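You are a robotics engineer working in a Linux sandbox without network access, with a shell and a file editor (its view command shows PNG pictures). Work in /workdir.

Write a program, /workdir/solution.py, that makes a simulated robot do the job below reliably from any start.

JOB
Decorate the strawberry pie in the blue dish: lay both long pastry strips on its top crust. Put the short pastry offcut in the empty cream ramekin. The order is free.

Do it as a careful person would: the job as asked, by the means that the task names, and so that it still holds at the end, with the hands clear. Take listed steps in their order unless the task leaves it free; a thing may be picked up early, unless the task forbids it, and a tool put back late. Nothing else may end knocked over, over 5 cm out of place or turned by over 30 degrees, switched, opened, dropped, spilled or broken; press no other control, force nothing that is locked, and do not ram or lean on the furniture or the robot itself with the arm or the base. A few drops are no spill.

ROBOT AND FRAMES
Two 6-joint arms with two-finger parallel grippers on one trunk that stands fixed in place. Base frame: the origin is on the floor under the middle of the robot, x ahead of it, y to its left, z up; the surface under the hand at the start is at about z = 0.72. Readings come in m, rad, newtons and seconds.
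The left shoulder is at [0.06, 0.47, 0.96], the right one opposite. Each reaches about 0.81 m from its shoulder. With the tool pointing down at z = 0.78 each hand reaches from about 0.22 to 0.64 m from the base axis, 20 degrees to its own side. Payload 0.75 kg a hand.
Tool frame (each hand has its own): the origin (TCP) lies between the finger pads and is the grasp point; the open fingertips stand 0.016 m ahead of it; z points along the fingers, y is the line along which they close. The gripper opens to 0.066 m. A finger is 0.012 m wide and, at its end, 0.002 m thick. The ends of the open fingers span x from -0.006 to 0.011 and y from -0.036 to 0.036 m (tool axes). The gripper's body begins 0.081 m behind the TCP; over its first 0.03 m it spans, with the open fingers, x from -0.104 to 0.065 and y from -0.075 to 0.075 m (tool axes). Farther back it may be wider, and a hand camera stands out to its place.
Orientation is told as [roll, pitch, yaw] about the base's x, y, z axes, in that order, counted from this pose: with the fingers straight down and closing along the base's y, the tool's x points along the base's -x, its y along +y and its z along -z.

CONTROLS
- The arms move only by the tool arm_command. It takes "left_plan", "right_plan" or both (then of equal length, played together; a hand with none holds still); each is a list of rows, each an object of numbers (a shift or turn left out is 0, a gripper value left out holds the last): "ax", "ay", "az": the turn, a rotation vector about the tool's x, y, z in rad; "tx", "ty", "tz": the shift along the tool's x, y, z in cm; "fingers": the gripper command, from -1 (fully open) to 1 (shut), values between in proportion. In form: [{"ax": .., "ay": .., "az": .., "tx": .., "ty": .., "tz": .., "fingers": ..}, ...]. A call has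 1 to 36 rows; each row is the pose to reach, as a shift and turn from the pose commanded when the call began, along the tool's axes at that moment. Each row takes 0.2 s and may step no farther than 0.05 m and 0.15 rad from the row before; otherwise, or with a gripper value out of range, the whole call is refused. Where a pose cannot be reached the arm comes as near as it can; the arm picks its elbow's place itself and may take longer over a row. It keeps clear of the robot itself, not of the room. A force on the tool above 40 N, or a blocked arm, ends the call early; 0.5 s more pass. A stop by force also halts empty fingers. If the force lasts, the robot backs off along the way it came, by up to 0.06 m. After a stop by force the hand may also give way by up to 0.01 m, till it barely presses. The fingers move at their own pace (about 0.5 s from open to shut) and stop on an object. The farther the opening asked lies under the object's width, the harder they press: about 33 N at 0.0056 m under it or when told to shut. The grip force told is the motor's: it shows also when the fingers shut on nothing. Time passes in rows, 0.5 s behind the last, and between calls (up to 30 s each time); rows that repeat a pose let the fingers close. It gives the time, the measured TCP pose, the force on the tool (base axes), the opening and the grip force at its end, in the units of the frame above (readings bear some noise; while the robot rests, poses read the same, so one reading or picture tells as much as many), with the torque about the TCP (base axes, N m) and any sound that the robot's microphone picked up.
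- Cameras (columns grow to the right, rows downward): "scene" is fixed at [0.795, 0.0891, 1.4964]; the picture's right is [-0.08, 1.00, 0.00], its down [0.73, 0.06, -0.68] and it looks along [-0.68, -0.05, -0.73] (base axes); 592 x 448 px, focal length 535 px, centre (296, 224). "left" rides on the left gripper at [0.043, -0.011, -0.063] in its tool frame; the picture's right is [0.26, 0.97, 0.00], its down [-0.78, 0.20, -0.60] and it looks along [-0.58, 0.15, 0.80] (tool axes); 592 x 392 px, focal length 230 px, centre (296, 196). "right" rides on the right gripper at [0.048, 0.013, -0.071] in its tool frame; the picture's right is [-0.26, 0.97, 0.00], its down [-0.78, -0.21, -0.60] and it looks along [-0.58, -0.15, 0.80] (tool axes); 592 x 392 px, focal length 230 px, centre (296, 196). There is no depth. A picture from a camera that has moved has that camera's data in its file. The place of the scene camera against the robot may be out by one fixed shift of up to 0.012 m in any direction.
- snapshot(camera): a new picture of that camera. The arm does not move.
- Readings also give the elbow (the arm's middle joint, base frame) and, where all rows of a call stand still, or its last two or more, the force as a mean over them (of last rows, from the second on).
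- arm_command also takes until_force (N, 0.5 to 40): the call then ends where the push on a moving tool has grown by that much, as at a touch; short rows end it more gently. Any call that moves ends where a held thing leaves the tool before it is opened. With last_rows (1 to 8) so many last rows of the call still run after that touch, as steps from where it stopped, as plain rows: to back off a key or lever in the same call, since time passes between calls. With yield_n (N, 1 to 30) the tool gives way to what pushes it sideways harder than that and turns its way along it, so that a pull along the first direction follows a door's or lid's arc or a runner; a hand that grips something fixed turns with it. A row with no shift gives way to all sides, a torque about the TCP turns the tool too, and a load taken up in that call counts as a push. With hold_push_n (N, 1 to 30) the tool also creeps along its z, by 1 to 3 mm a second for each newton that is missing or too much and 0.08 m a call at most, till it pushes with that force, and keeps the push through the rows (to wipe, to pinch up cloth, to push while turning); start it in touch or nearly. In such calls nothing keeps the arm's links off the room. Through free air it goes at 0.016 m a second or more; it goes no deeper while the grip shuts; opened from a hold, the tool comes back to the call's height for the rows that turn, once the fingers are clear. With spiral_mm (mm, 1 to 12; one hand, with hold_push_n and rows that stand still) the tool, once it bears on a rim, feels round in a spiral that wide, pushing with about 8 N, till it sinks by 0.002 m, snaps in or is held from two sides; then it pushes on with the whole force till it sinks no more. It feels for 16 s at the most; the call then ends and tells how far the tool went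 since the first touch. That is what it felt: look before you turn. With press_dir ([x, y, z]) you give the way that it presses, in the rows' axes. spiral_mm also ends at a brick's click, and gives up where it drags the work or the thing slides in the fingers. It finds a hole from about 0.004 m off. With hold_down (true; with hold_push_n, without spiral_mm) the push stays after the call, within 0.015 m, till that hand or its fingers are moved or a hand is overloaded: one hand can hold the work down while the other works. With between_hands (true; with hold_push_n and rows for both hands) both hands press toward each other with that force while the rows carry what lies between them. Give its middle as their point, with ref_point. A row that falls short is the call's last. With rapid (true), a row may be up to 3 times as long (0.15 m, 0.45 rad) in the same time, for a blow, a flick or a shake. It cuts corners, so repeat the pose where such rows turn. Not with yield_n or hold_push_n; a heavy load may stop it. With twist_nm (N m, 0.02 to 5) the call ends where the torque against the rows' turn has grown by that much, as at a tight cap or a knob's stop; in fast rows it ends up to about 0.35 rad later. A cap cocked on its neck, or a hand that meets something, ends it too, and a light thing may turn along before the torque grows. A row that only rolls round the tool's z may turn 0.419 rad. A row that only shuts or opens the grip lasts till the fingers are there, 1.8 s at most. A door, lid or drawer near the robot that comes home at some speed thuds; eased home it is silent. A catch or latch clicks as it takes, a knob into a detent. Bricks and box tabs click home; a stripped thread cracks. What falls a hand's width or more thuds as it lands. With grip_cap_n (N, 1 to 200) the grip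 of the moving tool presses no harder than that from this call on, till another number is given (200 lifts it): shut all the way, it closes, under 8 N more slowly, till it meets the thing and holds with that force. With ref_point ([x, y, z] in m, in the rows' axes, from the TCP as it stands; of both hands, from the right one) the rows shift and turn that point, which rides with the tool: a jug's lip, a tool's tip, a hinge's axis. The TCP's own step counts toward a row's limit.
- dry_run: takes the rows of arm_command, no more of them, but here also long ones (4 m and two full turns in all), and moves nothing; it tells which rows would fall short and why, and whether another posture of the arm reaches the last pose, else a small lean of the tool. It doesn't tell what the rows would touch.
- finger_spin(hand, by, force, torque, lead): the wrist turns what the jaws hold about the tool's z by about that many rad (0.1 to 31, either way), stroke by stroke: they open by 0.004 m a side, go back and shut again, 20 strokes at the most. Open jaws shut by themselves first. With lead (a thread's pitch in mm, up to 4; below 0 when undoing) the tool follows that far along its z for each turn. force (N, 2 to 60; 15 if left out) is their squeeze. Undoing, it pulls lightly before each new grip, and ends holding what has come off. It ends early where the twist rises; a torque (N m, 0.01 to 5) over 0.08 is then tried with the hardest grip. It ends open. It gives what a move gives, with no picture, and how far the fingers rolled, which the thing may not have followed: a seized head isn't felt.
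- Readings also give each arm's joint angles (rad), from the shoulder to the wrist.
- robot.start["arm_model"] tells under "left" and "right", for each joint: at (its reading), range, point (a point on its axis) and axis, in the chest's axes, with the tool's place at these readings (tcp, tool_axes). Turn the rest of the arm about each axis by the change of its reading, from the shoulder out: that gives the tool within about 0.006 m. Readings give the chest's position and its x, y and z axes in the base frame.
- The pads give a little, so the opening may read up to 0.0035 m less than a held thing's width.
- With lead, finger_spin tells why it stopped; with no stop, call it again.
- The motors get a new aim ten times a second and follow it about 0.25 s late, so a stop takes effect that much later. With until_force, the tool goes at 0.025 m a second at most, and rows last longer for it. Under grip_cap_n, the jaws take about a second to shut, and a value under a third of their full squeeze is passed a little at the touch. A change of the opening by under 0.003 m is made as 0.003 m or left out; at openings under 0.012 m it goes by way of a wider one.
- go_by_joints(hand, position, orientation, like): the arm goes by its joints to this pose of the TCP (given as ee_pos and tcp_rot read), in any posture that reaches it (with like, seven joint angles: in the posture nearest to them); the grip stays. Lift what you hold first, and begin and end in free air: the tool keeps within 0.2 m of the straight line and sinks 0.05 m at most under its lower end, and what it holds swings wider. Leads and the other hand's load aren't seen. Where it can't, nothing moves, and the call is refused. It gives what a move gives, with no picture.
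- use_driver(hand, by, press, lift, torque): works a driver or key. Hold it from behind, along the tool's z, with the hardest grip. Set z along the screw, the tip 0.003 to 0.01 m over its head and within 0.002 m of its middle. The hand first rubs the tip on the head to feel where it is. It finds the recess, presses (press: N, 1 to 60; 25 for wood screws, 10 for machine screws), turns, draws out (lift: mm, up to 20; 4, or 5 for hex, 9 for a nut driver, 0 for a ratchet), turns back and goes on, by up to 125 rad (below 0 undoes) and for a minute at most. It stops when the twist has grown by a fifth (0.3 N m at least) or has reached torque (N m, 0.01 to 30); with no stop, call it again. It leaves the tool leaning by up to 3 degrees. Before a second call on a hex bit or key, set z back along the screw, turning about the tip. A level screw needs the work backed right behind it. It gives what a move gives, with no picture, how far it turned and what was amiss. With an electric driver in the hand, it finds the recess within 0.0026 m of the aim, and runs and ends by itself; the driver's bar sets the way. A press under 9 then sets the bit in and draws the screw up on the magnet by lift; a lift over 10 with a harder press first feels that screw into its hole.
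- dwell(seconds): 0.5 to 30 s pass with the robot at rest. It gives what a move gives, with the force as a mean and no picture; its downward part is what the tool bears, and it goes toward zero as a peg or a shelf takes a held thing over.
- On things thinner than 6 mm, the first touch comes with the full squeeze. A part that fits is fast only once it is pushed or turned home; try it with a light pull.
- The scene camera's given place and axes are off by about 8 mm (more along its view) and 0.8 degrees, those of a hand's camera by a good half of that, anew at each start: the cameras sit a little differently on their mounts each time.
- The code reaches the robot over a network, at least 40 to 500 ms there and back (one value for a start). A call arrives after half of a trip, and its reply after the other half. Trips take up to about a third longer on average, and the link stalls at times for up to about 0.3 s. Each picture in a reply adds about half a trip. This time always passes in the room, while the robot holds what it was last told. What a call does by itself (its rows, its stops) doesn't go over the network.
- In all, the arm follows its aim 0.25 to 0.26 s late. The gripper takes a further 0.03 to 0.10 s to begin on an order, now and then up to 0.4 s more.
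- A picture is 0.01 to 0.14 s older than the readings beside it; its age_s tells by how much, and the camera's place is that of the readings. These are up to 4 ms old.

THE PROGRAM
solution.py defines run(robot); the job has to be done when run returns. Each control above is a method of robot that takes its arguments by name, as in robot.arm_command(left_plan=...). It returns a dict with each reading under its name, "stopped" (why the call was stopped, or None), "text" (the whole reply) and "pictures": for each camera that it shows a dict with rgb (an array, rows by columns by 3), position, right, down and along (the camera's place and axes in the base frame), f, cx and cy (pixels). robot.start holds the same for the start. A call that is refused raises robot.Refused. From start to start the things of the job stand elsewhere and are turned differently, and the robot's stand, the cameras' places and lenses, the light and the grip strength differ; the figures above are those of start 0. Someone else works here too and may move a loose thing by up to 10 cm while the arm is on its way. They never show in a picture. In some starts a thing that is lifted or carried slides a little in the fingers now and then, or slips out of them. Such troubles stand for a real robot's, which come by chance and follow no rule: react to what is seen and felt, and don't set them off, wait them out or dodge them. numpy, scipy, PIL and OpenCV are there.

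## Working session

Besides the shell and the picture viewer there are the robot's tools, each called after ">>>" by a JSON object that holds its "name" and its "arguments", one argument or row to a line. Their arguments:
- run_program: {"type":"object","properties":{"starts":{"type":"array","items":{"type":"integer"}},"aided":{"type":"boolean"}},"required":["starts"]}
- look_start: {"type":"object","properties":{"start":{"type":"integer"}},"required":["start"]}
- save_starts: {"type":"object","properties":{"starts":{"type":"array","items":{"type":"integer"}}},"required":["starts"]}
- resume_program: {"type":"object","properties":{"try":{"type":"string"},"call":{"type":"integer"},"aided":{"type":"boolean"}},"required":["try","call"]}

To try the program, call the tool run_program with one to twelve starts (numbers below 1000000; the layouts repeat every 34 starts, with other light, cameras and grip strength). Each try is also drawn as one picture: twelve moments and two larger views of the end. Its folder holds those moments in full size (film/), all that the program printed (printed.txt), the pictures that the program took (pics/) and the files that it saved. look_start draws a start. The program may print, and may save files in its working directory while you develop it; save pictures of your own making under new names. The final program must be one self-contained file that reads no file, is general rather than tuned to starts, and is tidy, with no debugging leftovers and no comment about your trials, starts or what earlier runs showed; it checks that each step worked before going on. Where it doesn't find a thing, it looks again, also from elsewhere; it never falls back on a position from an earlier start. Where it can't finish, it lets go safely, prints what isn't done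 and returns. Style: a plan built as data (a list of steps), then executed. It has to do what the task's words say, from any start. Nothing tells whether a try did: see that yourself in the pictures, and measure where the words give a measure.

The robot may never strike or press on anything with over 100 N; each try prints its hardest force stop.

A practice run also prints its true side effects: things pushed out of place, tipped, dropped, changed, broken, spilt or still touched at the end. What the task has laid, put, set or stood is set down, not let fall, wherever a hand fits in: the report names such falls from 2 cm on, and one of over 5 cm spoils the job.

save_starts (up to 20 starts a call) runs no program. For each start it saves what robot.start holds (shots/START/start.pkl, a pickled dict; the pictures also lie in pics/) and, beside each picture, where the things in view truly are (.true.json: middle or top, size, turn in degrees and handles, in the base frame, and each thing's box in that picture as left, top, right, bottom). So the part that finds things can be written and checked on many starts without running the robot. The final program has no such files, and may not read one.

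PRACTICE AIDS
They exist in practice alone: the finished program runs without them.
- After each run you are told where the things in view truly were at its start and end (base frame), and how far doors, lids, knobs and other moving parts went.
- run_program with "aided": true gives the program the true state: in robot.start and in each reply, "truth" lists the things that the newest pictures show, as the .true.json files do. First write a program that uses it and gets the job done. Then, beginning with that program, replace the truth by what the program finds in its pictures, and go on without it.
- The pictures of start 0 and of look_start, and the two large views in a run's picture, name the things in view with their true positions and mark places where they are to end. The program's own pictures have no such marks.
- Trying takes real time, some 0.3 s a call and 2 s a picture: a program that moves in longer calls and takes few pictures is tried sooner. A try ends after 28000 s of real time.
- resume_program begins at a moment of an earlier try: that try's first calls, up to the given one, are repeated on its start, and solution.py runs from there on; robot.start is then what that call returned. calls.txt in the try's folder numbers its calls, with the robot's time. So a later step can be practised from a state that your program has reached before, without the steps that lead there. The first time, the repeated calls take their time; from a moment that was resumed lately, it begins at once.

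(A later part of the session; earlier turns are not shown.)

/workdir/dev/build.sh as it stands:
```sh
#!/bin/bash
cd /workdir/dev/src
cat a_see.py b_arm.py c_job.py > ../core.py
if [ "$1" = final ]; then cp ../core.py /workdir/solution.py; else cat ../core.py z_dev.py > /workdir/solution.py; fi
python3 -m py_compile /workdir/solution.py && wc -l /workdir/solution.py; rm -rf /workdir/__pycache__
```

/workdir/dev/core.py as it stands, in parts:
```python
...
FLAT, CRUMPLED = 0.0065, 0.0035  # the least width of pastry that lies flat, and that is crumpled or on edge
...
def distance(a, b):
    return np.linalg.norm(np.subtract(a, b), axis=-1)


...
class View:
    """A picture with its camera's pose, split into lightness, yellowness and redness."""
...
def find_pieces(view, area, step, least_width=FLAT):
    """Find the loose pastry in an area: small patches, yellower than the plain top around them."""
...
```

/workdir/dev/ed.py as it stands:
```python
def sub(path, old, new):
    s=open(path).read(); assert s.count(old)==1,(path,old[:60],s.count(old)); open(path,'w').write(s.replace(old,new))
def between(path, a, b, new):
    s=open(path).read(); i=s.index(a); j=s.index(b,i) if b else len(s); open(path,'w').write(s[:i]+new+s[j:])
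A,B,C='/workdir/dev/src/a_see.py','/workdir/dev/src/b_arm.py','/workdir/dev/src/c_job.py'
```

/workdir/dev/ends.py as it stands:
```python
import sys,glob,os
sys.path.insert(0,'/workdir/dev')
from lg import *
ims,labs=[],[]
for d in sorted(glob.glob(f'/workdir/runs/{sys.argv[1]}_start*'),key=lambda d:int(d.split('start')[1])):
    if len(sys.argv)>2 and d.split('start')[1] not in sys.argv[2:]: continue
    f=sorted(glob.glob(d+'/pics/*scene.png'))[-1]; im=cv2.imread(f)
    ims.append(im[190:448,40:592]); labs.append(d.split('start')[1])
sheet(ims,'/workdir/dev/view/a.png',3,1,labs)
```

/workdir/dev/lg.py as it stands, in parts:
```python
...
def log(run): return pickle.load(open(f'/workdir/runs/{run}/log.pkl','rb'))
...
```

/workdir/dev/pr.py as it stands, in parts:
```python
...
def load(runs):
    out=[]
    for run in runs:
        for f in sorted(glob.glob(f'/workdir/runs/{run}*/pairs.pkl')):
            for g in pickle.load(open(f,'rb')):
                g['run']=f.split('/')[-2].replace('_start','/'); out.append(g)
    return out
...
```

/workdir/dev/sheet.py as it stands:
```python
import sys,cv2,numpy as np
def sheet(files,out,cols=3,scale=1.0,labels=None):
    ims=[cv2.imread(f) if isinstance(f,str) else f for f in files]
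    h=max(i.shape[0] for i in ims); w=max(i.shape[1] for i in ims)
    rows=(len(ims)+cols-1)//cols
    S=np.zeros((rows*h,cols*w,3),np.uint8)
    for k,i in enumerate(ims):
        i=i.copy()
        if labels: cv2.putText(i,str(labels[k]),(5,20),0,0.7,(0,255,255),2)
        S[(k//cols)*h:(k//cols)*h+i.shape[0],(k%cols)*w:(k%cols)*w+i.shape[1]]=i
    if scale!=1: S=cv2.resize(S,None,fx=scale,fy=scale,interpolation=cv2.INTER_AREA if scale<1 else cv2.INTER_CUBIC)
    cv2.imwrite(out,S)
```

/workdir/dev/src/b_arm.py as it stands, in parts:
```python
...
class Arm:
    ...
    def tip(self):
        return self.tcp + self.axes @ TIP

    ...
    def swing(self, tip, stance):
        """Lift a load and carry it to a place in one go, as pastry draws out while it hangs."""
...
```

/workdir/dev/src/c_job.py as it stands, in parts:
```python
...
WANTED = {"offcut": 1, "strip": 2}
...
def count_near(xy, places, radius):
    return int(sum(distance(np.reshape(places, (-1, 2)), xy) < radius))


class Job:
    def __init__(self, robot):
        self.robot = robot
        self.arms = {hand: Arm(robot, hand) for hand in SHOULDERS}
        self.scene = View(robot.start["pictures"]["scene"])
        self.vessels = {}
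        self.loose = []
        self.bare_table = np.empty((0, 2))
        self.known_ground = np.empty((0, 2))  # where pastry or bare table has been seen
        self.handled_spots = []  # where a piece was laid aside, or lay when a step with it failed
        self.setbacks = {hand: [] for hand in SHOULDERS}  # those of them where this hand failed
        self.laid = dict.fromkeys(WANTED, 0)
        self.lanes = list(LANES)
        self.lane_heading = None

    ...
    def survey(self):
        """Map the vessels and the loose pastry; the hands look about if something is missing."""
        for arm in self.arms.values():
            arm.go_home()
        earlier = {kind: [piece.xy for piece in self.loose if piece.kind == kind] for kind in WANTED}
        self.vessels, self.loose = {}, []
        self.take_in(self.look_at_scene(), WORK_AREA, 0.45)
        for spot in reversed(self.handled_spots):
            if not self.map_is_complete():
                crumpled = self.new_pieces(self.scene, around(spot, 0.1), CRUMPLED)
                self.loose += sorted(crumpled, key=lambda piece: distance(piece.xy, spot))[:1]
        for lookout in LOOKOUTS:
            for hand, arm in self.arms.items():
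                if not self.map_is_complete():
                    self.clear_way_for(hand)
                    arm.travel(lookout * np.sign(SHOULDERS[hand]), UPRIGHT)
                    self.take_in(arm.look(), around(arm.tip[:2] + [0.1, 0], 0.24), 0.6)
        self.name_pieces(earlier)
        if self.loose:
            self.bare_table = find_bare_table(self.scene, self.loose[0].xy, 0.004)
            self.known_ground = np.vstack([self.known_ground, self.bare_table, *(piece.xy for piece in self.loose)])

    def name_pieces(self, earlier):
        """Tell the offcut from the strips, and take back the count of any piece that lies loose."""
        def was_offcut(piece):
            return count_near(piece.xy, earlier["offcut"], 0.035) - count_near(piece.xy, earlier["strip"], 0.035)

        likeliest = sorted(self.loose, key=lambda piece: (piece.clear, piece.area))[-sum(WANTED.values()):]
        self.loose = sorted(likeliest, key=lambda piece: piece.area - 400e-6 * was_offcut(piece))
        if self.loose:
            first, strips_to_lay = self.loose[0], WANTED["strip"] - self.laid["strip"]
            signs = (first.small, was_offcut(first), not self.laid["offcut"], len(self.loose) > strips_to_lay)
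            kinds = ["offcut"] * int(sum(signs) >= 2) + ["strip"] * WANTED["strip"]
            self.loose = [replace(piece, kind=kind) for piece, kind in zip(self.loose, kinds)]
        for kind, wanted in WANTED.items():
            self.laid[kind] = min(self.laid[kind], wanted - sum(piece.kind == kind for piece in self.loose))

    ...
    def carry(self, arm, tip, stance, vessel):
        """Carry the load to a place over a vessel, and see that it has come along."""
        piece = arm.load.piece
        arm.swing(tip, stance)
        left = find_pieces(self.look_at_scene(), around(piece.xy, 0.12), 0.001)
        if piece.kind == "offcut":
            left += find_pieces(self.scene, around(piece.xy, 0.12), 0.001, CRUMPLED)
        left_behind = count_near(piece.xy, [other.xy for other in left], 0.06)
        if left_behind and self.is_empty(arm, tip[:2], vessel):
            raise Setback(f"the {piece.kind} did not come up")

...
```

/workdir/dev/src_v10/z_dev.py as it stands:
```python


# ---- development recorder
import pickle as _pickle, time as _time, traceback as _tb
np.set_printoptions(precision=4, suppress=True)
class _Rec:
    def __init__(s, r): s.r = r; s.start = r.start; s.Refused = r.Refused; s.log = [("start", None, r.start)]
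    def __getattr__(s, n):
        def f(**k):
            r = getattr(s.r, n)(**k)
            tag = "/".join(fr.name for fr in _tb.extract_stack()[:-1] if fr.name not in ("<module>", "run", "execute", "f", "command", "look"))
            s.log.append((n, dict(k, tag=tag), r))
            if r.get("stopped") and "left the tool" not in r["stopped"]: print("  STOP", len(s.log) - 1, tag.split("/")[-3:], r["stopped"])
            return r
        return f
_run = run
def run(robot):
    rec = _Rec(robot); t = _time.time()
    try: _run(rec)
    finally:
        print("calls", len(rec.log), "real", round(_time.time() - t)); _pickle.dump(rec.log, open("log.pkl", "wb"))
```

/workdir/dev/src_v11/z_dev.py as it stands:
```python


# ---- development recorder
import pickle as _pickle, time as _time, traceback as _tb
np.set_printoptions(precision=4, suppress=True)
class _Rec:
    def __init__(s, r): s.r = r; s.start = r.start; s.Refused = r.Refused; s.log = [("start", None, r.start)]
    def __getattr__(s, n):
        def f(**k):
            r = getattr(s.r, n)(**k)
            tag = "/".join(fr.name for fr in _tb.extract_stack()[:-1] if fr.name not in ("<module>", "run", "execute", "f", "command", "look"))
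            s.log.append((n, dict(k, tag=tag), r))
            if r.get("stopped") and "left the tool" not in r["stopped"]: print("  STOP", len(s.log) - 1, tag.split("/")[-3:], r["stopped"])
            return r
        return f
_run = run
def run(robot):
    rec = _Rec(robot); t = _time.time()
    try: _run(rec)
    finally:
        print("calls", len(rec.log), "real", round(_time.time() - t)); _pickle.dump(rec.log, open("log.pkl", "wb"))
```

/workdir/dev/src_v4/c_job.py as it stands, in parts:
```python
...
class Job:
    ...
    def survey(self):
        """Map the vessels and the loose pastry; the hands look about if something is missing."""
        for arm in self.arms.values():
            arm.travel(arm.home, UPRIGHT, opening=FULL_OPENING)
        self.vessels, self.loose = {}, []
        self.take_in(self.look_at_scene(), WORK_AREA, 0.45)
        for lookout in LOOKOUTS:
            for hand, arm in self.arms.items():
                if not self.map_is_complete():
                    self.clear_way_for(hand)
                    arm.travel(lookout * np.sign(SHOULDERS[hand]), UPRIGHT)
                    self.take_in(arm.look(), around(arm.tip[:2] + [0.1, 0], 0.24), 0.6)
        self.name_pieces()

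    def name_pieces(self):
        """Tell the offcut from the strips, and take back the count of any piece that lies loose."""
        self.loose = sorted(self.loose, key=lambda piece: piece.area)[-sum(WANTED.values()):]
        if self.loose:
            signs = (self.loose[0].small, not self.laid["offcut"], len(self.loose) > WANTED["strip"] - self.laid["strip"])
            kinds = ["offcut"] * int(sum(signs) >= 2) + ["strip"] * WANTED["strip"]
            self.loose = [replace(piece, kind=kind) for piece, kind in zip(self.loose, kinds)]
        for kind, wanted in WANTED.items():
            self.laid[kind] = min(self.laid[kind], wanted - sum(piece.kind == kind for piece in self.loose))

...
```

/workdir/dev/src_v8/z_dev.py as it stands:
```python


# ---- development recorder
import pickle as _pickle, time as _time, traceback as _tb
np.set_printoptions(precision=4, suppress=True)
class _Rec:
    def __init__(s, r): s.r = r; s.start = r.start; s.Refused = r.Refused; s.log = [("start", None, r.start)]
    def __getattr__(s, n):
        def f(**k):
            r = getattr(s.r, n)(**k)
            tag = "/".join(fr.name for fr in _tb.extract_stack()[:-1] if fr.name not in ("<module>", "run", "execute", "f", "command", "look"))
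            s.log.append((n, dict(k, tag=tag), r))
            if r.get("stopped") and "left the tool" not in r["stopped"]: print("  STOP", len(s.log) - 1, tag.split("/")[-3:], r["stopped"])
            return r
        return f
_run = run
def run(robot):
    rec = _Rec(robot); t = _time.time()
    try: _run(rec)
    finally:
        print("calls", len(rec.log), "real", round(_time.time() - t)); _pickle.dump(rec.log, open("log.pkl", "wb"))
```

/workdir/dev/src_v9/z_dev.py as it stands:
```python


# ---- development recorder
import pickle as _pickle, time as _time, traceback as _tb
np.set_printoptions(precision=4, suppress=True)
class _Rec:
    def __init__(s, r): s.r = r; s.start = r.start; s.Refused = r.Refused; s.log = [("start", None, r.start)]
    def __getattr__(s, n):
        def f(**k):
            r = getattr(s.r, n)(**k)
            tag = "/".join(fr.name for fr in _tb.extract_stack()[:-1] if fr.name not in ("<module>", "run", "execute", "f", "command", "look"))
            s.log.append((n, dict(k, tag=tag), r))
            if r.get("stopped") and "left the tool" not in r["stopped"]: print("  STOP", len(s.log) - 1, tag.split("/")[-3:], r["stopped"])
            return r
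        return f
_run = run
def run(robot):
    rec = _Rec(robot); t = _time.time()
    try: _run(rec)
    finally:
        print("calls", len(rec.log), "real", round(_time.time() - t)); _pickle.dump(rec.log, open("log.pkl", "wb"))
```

View /workdir/dev/view/a.png

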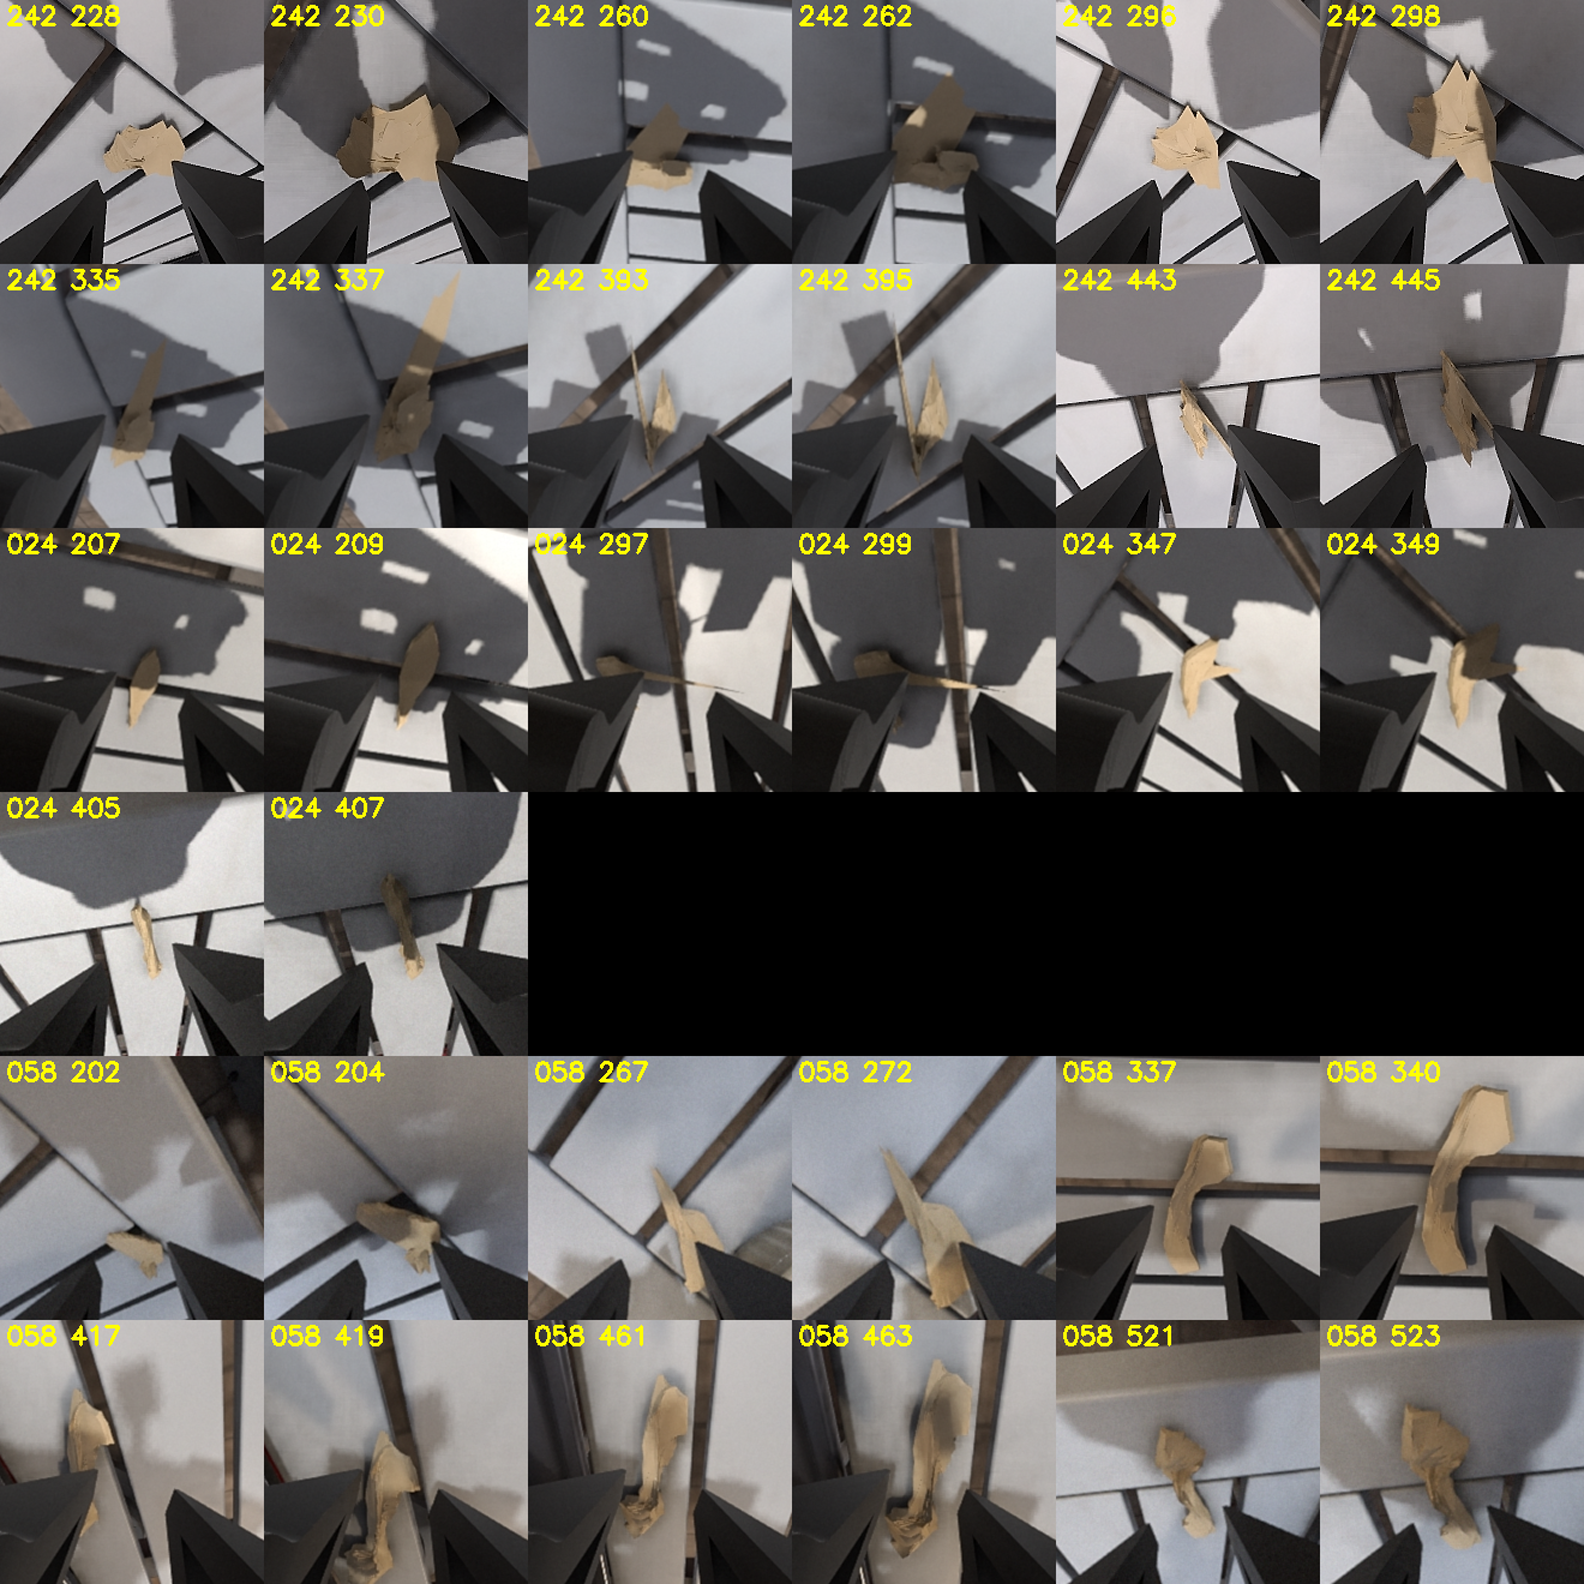

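```bash
cd /workdir; python3 - <<'E'
import sys; sys.path.insert(0,'dev')
from ed import *
sub(C,'''        self.laid = dict.fromkeys(WANTED, 0)
''','''        self.trails = {kind: [] for kind in WANTED}  # where pieces of each kind have lain or been carried
        self.laid = dict.fromkeys(WANTED, 0)
''')
sub(C,'''        earlier = {kind: [piece.xy for piece in self.loose if piece.kind == kind] for kind in WANTED}
        self.vessels''','''        for piece in self.loose:
            self.trails[piece.kind].append(piece.xy)
        self.vessels''')
sub(C,"self.name_pieces(earlier)","self.name_pieces()")
sub(C,'''    def name_pieces(self, earlier):
        """Tell the offcut from the strips, and take back the count of any piece that lies loose."""
        def was_offcut(piece):
            return count_near(piece.xy, earlier["offcut"], 0.035) - count_near(piece.xy, earlier["strip"], 0.035)
''','''    def name_pieces(self):
        """Tell the offcut from the strips, and take back the count of any piece that lies loose."""
        def was_offcut(piece):
            on_trail = {kind: count_near(piece.xy, trail, 0.045) > 0 for kind, trail in self.trails.items()}
            return on_trail["offcut"] - on_trail["strip"]
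''')
sub(C,'''        piece = arm.load.piece
        arm.swing(tip, stance)
''','''        piece = arm.load.piece
        self.trails[piece.kind].extend(np.linspace(piece.xy, tip[:2], 16))
        arm.swing(tip, stance)
''')
E
python3 dev/lg.py 097_start1058 pics 218 262; python3 dev/lg.py 097_start1058 truth 218 262 | grep offcut | cut -c1-110
```

```text
218 carry/look_at_scene offcut [0.551, -0.07, 0.723] top 0.726 sides [53.  0.]
219 lay_in_goal/line_up offcut [0.551, -0.07, 0.723] top 0.726 sides [53.  0.]
221 lay_in_goal/line_up offcut [0.551, -0.07, 0.723] top 0.726 sides [53.  0.]
222 <lambda>/_state offcut [0.551, -0.07, 0.723] top 0.726 sides [53.  0.]
247 pastry_at_fingers/pastry_at_fingers offcut [0.551, -0.07, 0.723] top 0.726 sides [53.  0.]
249 pastry_at_fingers/pastry_at_fingers offcut [0.551, -0.07, 0.723] top 0.726 sides [53.  0.]
251 let_go/line_up offcut [0.551, -0.07, 0.723] top 0.726 sides [53.  0.]
254 let_go/line_up offcut [0.551, -0.07, 0.723] top 0.726 sides [53.  0.]
255 set_down/let_go offcut [0.551, -0.07, 0.723] top 0.726 sides [53.  0.]
260 survey/look_at_scene offcut [0.551, -0.07, 0.723] top 0.726 sides [53.  0.]
```

View /workdir/dev/view/a.png

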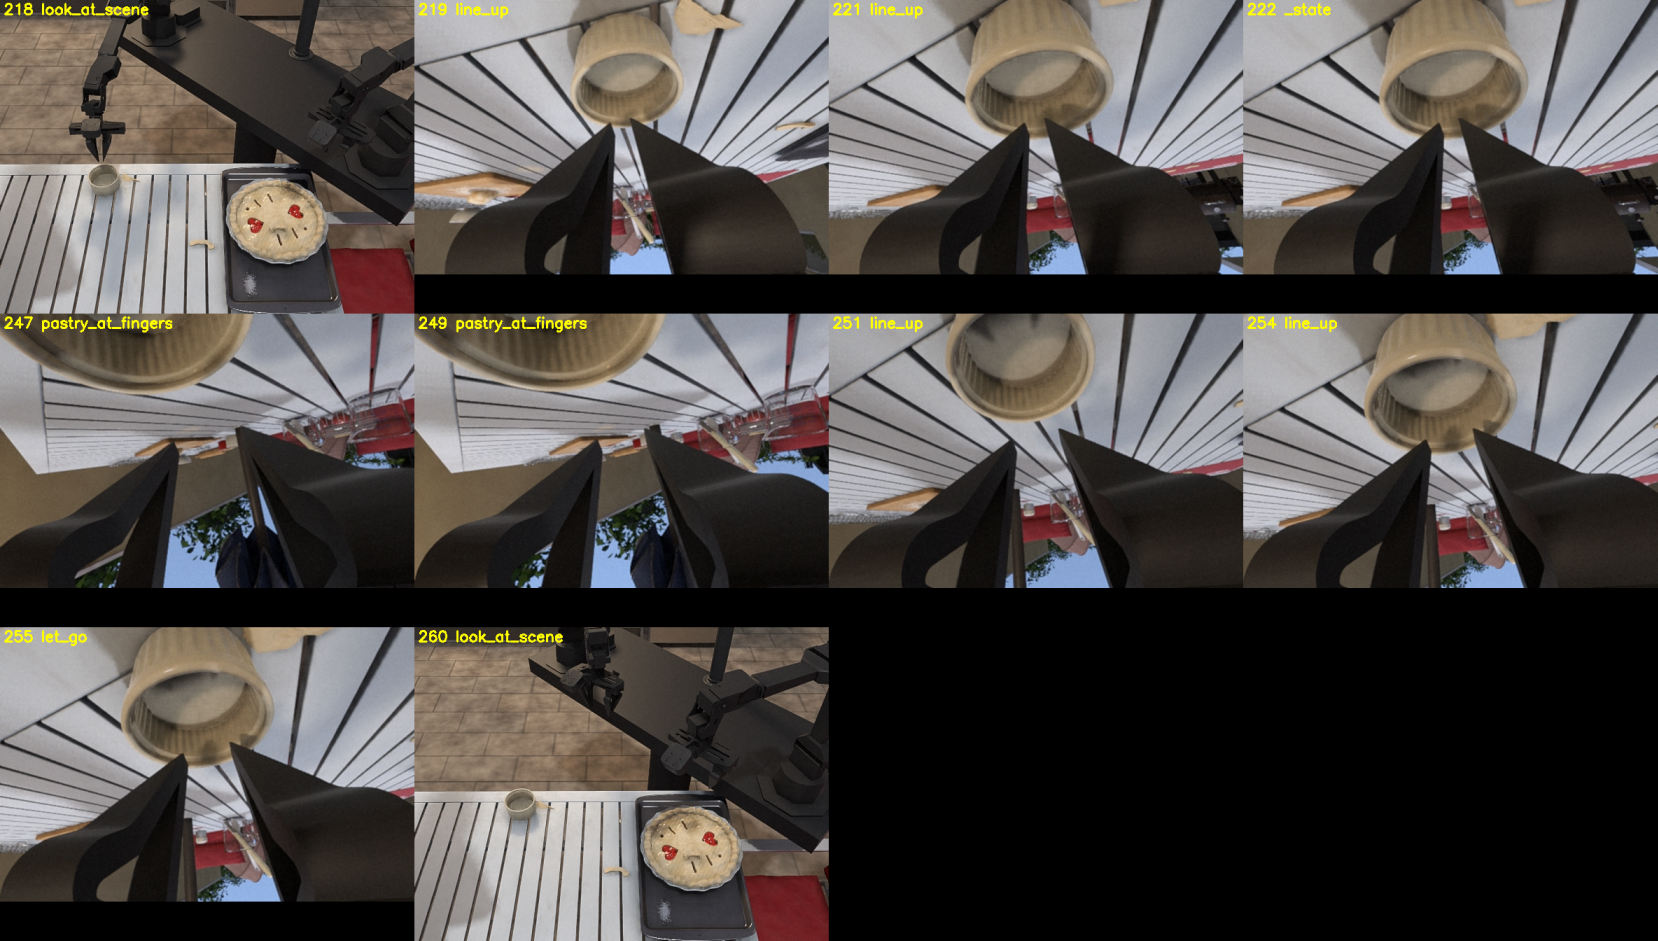

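```bash
cd /workdir; dev/build.sh final >/dev/null; cat > dev/trail.py <<'E'
import sys,glob,pickle; sys.path.insert(0,'/workdir/dev')
from lg import *
from core import *
from multiprocessing import Pool
def one(f):
    run=f.split('/')[-2]; out=[]; n_=0
    try: L=log(run)
    except Exception: return 0,out
    if 'truth' not in L[0][2]: return 0,out
    trail=[]
    for i,(n,k,r) in enumerate(L[1:],1):
        if n=='arm_command' and k['tag'].endswith('swing/play'):
            h='left' if 'left_plan' in k else 'right'; j=max(j for j in range(i) if L[j][0]=='arm_command')
            trail.extend(np.linspace(L[j][2][h+'_ee_pos'][:2],r[h+'_ee_pos'][:2],16))
        if n=='snapshot' and k['camera']=='scene' and k['tag'].endswith('survey/look_at_scene') and trail:
            n_+=1; v=View(r['pictures']['scene']); T=r['truth']
            P=[np.array(t['centre'][:2]) for t in T if t['name'] in('pastry strip','pastry offcut') and t['centre'][2]<0.745]
            V=[(np.array(t['centre'][:2]),0.134 if 'dish' in t['name'] else 0.0545) for t in T if t['name'] in('pie dish','ramekin')]
            tr=np.array(trail); area=(tr.min(0)-0.1,tr.max(0)+0.1)
            flat=[p.xy for p in find_pieces(v,area,0.001) ]
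            for p in find_pieces(v,area,0.001,CRUMPLED):
                if count_near(p.xy,tr,0.045) and all(distance(p.xy,c)>rad for c,rad in V) and not count_near(p.xy,flat,0.055):
                    out.append((run,i,p.xy.round(3).tolist(),round(p.area*1e6),bool(p.clear),bool(count_near(p.xy,P,0.035))))
    return n_,out
if __name__=='__main__':
    F=sorted(glob.glob('/workdir/runs/0[6-9]*/log.pkl'))
    with Pool(2) as P: R=P.map(one,F)
    print(sum(r[0] for r in R))
    for r in R:
        for o in r[1]: print(*o)
E
time python3 dev/trail.py
```

```text
297
068_start166 170 [0.344, 0.196] 289 False False
real	0m35.519s
user	1m1.606s
sys	0m5.265s
```

```bash
cd /workdir; dev/build.sh final; awk 'length>120' solution.py; python3 -m pyflakes solution.py 2>&1 | head
```

```text
1296 /workdir/solution.py
python3.13: No module named pyflakes
```

>>> {"name": "run_program", "arguments": {
  "starts": [272,273,274,275,276,277,278,279,280,281,282,283]
}}

```text
start 272: the program ran to its end; ended at 269 s after 171 calls; force stops 0; side effects: none; picture: runs/098_start272/film.png
truly, at the start (base frame, m): pastry offcut middle [0.379, -0.07, 0.722]; ramekin middle [0.255, -0.263, 0.743], turned -52.0 degrees; pastry strip middle [0.349, 0.028, 0.722]; strawberry pie middle [0.372, 0.337, 0.753]; pastry strip middle [0.449, 0.035, 0.722]; pie dish middle [0.372, 0.334, 0.751], turned 0.0 degrees; baking sheet middle [0.39, 0.33, 0.729], turned 0.0 degrees
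truly, at the end (base frame, m): pastry offcut middle [0.254, -0.261, 0.73]; ramekin middle [0.256, -0.263, 0.743], turned -52.0 degrees; pastry strip middle [0.34, 0.311, 0.782]; strawberry pie middle [0.372, 0.337, 0.753]; pastry strip middle [0.39, 0.336, 0.781]; pie dish middle [0.372, 0.334, 0.751], turned 0.0 degrees; baking sheet middle [0.39, 0.33, 0.729], turned 0.0 degrees

start 273: the program ran to its end; ended at 234 s after 189 calls; force stops 0; side effects: none; picture: runs/098_start273/film.png
truly, at the start (base frame, m): pastry offcut middle [0.379, -0.07, 0.722]; ramekin middle [0.327, -0.271, 0.743], turned -156.0 degrees; pastry strip middle [0.349, 0.028, 0.722]; strawberry pie middle [0.372, 0.337, 0.753]; pastry strip middle [0.449, 0.035, 0.722]; pie dish middle [0.372, 0.334, 0.751], turned 0.0 degrees; baking sheet middle [0.39, 0.33, 0.729], turned 0.0 degrees
truly, at the end (base frame, m): pastry offcut middle [0.315, -0.294, 0.73]; ramekin middle [0.316, -0.276, 0.743], turned -157.0 degrees; pastry strip middle [0.346, 0.308, 0.782]; strawberry pie middle [0.372, 0.337, 0.753]; pastry strip middle [0.419, 0.335, 0.778]; pie dish middle [0.372, 0.334, 0.751], turned 0.0 degrees; baking sheet middle [0.39, 0.33, 0.729], turned 0.0 degrees

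start 274: the program ran to its end; ended at 267 s after 206 calls; force stops 0; side effects: none; picture: runs/098_start274/film.png
truly, at the start (base frame, m): pastry offcut middle [0.379, -0.07, 0.722]; ramekin middle [0.354, -0.291, 0.743], turned -179.0 degrees; pastry strip middle [0.349, 0.028, 0.722]; strawberry pie middle [0.372, 0.337, 0.753]; pastry strip middle [0.449, 0.035, 0.722]; pie dish middle [0.372, 0.334, 0.751], turned 0.0 degrees; baking sheet middle [0.39, 0.33, 0.729], turned 0.0 degrees
truly, at the end (base frame, m): pastry offcut middle [0.373, -0.297, 0.731]; ramekin middle [0.354, -0.291, 0.743], turned -179.0 degrees; pastry strip middle [0.338, 0.31, 0.783]; strawberry pie middle [0.372, 0.337, 0.753]; pastry strip middle [0.407, 0.349, 0.78]; pie dish middle [0.372, 0.334, 0.751], turned 0.0 degrees; baking sheet middle [0.39, 0.33, 0.729], turned 0.0 degrees
Setback: the offcut did not come up.

start 275: the program ran to its end; ended at 230 s after 165 calls; force stops 0; side effects: none; picture: runs/098_start275/film.png
truly, at the start (base frame, m): pastry offcut middle [0.379, -0.07, 0.722]; ramekin middle [0.28, -0.134, 0.743], turned 69.0 degrees; pastry strip middle [0.349, 0.028, 0.722]; strawberry pie middle [0.372, 0.337, 0.753]; pastry strip middle [0.449, 0.035, 0.722]; pie dish middle [0.372, 0.334, 0.751], turned 0.0 degrees; baking sheet middle [0.39, 0.33, 0.729], turned 0.0 degrees
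truly, at the end (base frame, m): pastry offcut middle [0.276, -0.133, 0.73]; ramekin middle [0.28, -0.134, 0.743], turned 69.0 degrees; pastry strip middle [0.343, 0.312, 0.782]; strawberry pie middle [0.372, 0.337, 0.753]; pastry strip middle [0.414, 0.341, 0.78]; pie dish middle [0.372, 0.334, 0.751], turned 0.0 degrees; baking sheet middle [0.39, 0.33, 0.729], turned 0.0 degrees

start 276: the program ran to its end; ended at 334 s after 256 calls; force stops 0; side effects: none; picture: runs/098_start276/film.png
truly, at the start (base frame, m): pastry offcut middle [0.671, 0.077, 0.722]; ramekin middle [0.615, -0.098, 0.743], turned 6.0 degrees; pastry strip middle [0.581, 0.125, 0.722]; strawberry pie middle [0.378, 0.36, 0.753]; pastry strip middle [0.646, 0.201, 0.722]; pie dish middle [0.38, 0.358, 0.751], turned 45.0 degrees; baking sheet middle [0.396, 0.368, 0.729], turned 45.0 degrees
truly, at the end (base frame, m): pastry offcut middle [0.623, -0.108, 0.734]; ramekin middle [0.604, -0.106, 0.743], turned 8.0 degrees; pastry strip middle [0.376, 0.345, 0.782]; strawberry pie middle [0.378, 0.36, 0.753]; pastry strip middle [0.402, 0.375, 0.779]; pie dish middle [0.38, 0.358, 0.751], turned 45.0 degrees; baking sheet middle [0.396, 0.368, 0.729], turned 45.0 degrees

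start 277: the program ran to its end; ended at 251 s after 187 calls; force stops 0; side effects: none; picture: runs/098_start277/film.png
truly, at the start (base frame, m): pastry offcut middle [0.379, -0.02, 0.722]; ramekin middle [0.329, -0.122, 0.743], turned -89.0 degrees; pastry strip middle [0.349, 0.078, 0.722]; strawberry pie middle [0.372, 0.387, 0.753]; pastry strip middle [0.449, 0.085, 0.722]; pie dish middle [0.372, 0.384, 0.751], turned 0.0 degrees; baking sheet middle [0.39, 0.38, 0.729], turned 0.0 degrees
truly, at the end (base frame, m): pastry offcut middle [0.318, -0.122, 0.731]; ramekin middle [0.329, -0.122, 0.743], turned -89.0 degrees; pastry strip middle [0.308, 0.363, 0.776]; strawberry pie middle [0.372, 0.387, 0.753]; pastry strip middle [0.415, 0.398, 0.779]; pie dish middle [0.372, 0.384, 0.751], turned 0.0 degrees; baking sheet middle [0.39, 0.38, 0.729], turned 0.0 degrees

start 278: the program ran to its end; ended at 359 s after 266 calls; force stops 0; side effects: none; picture: runs/098_start278/film.png
truly, at the start (base frame, m): pastry offcut middle [0.671, 0.077, 0.722]; ramekin middle [0.684, -0.159, 0.743], turned 76.0 degrees; pastry strip middle [0.581, 0.125, 0.722]; strawberry pie middle [0.378, 0.36, 0.753]; pastry strip middle [0.646, 0.201, 0.722]; pie dish middle [0.38, 0.358, 0.751], turned 45.0 degrees; baking sheet middle [0.396, 0.368, 0.729], turned 45.0 degrees
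truly, at the end (base frame, m): pastry offcut middle [0.691, -0.154, 0.731]; ramekin middle [0.672, -0.172, 0.743], turned 75.0 degrees; pastry strip middle [0.363, 0.327, 0.783]; strawberry pie middle [0.378, 0.36, 0.753]; pastry strip middle [0.413, 0.387, 0.781]; pie dish middle [0.38, 0.358, 0.751], turned 45.0 degrees; baking sheet middle [0.396, 0.368, 0.729], turned 45.0 degrees

start 279: the program ran to its end; ended at 231 s after 168 calls; force stops 0; side effects: none; picture: runs/098_start279/film.png
truly, at the start (base frame, m): pastry offcut middle [0.379, -0.07, 0.722]; ramekin middle [0.258, -0.24, 0.743], turned 50.0 degrees; pastry strip middle [0.349, 0.028, 0.722]; strawberry pie middle [0.372, 0.337, 0.753]; pastry strip middle [0.449, 0.035, 0.722]; pie dish middle [0.372, 0.334, 0.751], turned 0.0 degrees; baking sheet middle [0.39, 0.33, 0.729], turned 0.0 degrees
truly, at the end (base frame, m): pastry offcut middle [0.261, -0.264, 0.73]; ramekin middle [0.258, -0.24, 0.743], turned 50.0 degrees; pastry strip middle [0.344, 0.311, 0.783]; strawberry pie middle [0.372, 0.337, 0.753]; pastry strip middle [0.412, 0.34, 0.778]; pie dish middle [0.372, 0.334, 0.751], turned 0.0 degrees; baking sheet middle [0.39, 0.33, 0.729], turned 0.0 degrees

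start 280: the program ran to its end; ended at 317 s after 230 calls; force stops 0; side effects: none; picture: runs/098_start280/film.png
truly, at the start (base frame, m): pastry offcut middle [0.289, -0.388, 0.722]; ramekin middle [0.242, -0.154, 0.743], turned 97.0 degrees; pastry strip middle [0.337, -0.298, 0.722]; strawberry pie middle [0.572, -0.095, 0.753]; pastry strip middle [0.413, -0.364, 0.722]; pie dish middle [0.57, -0.097, 0.751], turned -45.0 degrees; baking sheet middle [0.58, -0.113, 0.729], turned -45.0 degrees
truly, at the end (base frame, m): pastry offcut middle [0.26, -0.232, 0.73]; ramekin middle [0.255, -0.235, 0.743], turned 97.0 degrees; pastry strip middle [0.601, -0.079, 0.78]; strawberry pie middle [0.572, -0.095, 0.753]; pastry strip middle [0.556, -0.053, 0.778]; pie dish middle [0.57, -0.097, 0.751], turned -45.0 degrees; baking sheet middle [0.58, -0.113, 0.729], turned -45.0 degrees
Setback: the strip does not show at the pie.

start 281: the program ran to its end; ended at 362 s after 293 calls; force stops 0; side effects: none; picture: runs/098_start281/film.png
truly, at the start (base frame, m): pastry offcut middle [0.379, -0.07, 0.722]; ramekin middle [0.275, -0.206, 0.743], turned -97.0 degrees; pastry strip middle [0.349, 0.028, 0.722]; strawberry pie middle [0.372, 0.337, 0.753]; pastry strip middle [0.449, 0.035, 0.722]; pie dish middle [0.372, 0.334, 0.751], turned 0.0 degrees; baking sheet middle [0.39, 0.33, 0.729], turned 0.0 degrees
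truly, at the end (base frame, m): pastry offcut middle [0.28, -0.209, 0.73]; ramekin middle [0.275, -0.206, 0.743], turned -97.0 degrees; pastry strip middle [0.343, 0.308, 0.782]; strawberry pie middle [0.372, 0.337, 0.753]; pastry strip middle [0.393, 0.342, 0.777]; pie dish middle [0.372, 0.334, 0.751], turned 0.0 degrees; baking sheet middle [0.39, 0.33, 0.729], turned 0.0 degrees

start 282: the program ran to its end; ended at 585 s after 488 calls; force stops 0; side effects: none; picture: runs/098_start282/film.png
truly, at the start (base frame, m): pastry offcut middle [0.742, 0.006, 0.722]; ramekin middle [0.723, -0.199, 0.743], turned 124.0 degrees; pastry strip middle [0.651, 0.055, 0.722]; strawberry pie middle [0.449, 0.289, 0.753]; pastry strip middle [0.717, 0.13, 0.722]; pie dish middle [0.451, 0.287, 0.751], turned 45.0 degrees; baking sheet middle [0.467, 0.297, 0.729], turned 45.0 degrees
truly, at the end (base frame, m): pastry offcut middle [0.742, 0.006, 0.722]; ramekin middle [0.723, -0.199, 0.743], turned 124.0 degrees; pastry strip middle [0.436, 0.255, 0.782]; strawberry pie middle [0.449, 0.289, 0.753]; pastry strip middle [0.689, 0.145, 0.722]; pie dish middle [0.451, 0.287, 0.751], turned 45.0 degrees; baking sheet middle [0.467, 0.297, 0.729], turned 45.0 degrees
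Setback: the fingers did not come to rest on the table.
Setback: the strip does not show at the pie.
Setback: the strip did not come up.
Setback: the strip is not where it was.
Setback: the strip is not where it was.
Setback: the strip is not where it was.
Not done: 1 of 1 offcut(s) not seen to lie at the ramekin.
Not done: 2 of 2 strip(s) not seen to lie at the pie.

start 283: the program ran to its end; ended at 205 s after 157 calls; force stops 0; side effects: none; picture: runs/098_start283/film.png
truly, at the start (base frame, m): pastry offcut middle [0.379, -0.07, 0.722]; ramekin middle [0.256, -0.147, 0.743], turned -174.0 degrees; pastry strip middle [0.349, 0.028, 0.722]; strawberry pie middle [0.372, 0.337, 0.753]; pastry strip middle [0.449, 0.035, 0.722]; pie dish middle [0.372, 0.334, 0.751], turned 0.0 degrees; baking sheet middle [0.39, 0.33, 0.729], turned 0.0 degrees
truly, at the end (base frame, m): pastry offcut middle [0.261, -0.144, 0.73]; ramekin middle [0.258, -0.145, 0.743], turned -173.0 degrees; pastry strip middle [0.329, 0.316, 0.782]; strawberry pie middle [0.372, 0.337, 0.753]; pastry strip middle [0.406, 0.345, 0.779]; pie dish middle [0.372, 0.334, 0.751], turned 0.0 degrees; baking sheet middle [0.39, 0.33, 0.729], turned 0.0 degrees
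```

```bash
cd /workdir; cp solution.py dev/final_098.py; python3 dev/ends.py 098
```

```text
(no output)
```

View /workdir/dev/view/a.png

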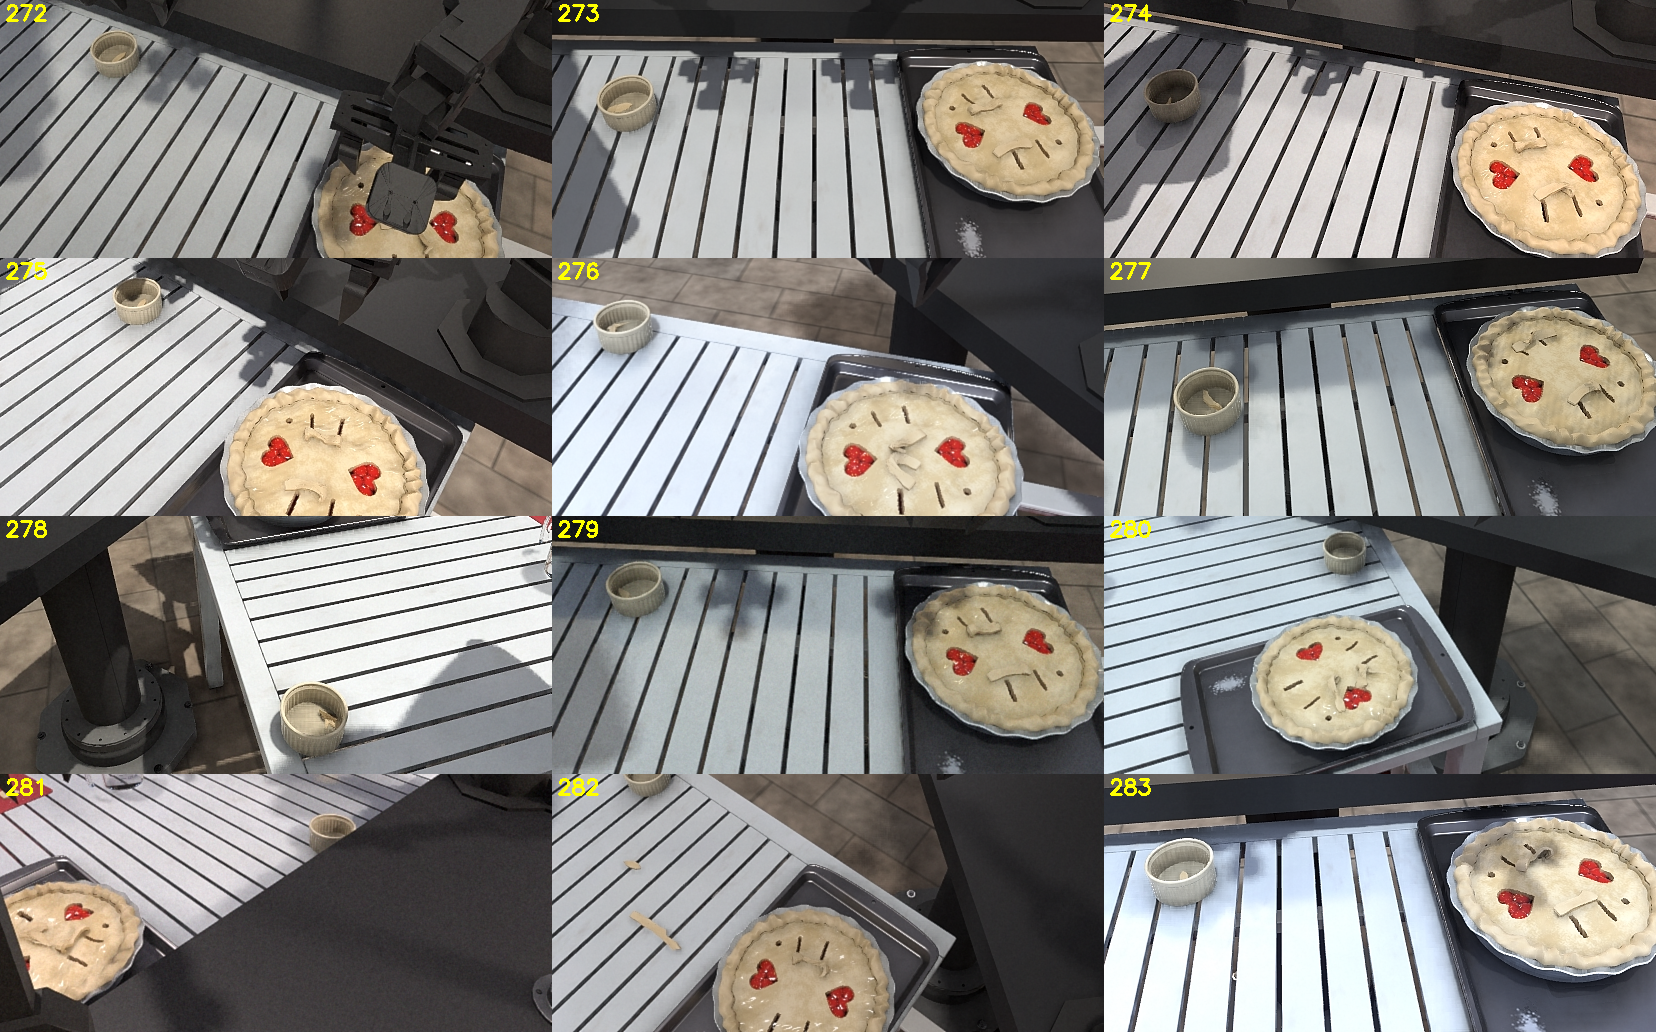

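```bash
cd /workdir && cmp solution.py dev/final_098.py && echo same && python3 -m py_compile solution.py && wc -l solution.py && grep -nE "open\(|truth|pickle|imwrite|\.save\(|np\.load|start [0-9]|layout|trial" solution.py; ls -d */ | head; tail -60 solution.py
```

```text
same
1296 solution.py
__pycache__/
dev/
pics/
runs/
shots/
start0/
        arm.lower(xy, vessel.floor + 0.006 + 0.005 * abs(np.sin(arm.stance.lean)))
        if arm.tip[2] > max(vessel.floor + 0.025, vessel.rim * (arm.stance.lean > STEEP_LEAN)):
            raise Setback("the fingers were held up on their way down")

    def work_free(self, arm, xy, vessel):
        """Draw the open fingers away; pastry that clings to them is wiped off where it is to stay."""
        first = xy
        for count, force in enumerate((None, *WIPE_FORCES)):
            if force:
                xy = self.line_up(arm, vessel)[0] if vessel is RAMEKIN else first
                self.lower_into(arm, xy, vessel)
                # The ramekin slides along under the fingers, so a wipe takes it back if it has strayed.
                strayed = distance(xy, first) > 0.008
                way = unit(first - xy) if strayed else direction(arm.stance.heading + count * WIPE_TURN)
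                arm.wipe(vessel.stroke * way, force, vessel.floor - 0.008)
                xy = arm.tip[:2] if vessel is RAMEKIN else first
            for height, reach in vessel.sways:
                if vessel.floor + height > arm.tip[2]:
                    arm.lift_clear(at_height(xy, vessel.floor + height))
                arm.sway(reach)
            if self.is_empty(arm, xy, vessel):
                return
        raise Setback(f"the {arm.load.piece.kind} clings to the fingers")

    # ---- ending

    def withdraw(self):
        """Leave the hands clear; what they still carry is set down where they are."""
        for arm in self.arms.values():
            try:
                if arm.load and not arm.load.resting_place:
                    arm.lower(arm.tip[:2], TABLE + 0.01)
                    arm.set_opening(APPROACH_OPENING)
                arm.rise(TRAVEL_HEIGHT)
            except (Setback, self.robot.Refused) as setback:
                print(f"Setback: {setback}.")

    def report(self):
        for kind, wanted in WANTED.items():
            missing = wanted - self.laid[kind]
            if missing:
                print(f"Not done: {missing} of {wanted} {kind}(s) not seen to lie at the {GOALS[kind].name}.")


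def run(robot):
    job = Job(robot)
    for rounds_left in reversed(range(ROUNDS + 1)):
        try:
            job.survey()
            plan = job.plan() if rounds_left else []
            if not plan:
                break
            for step in plan:
                job.execute(step)
        except (Setback, robot.Refused) as setback:
            print(f"Setback: {setback}.")
            if not job.empty_hands():
                break
    job.withdraw()
    job.report()
```

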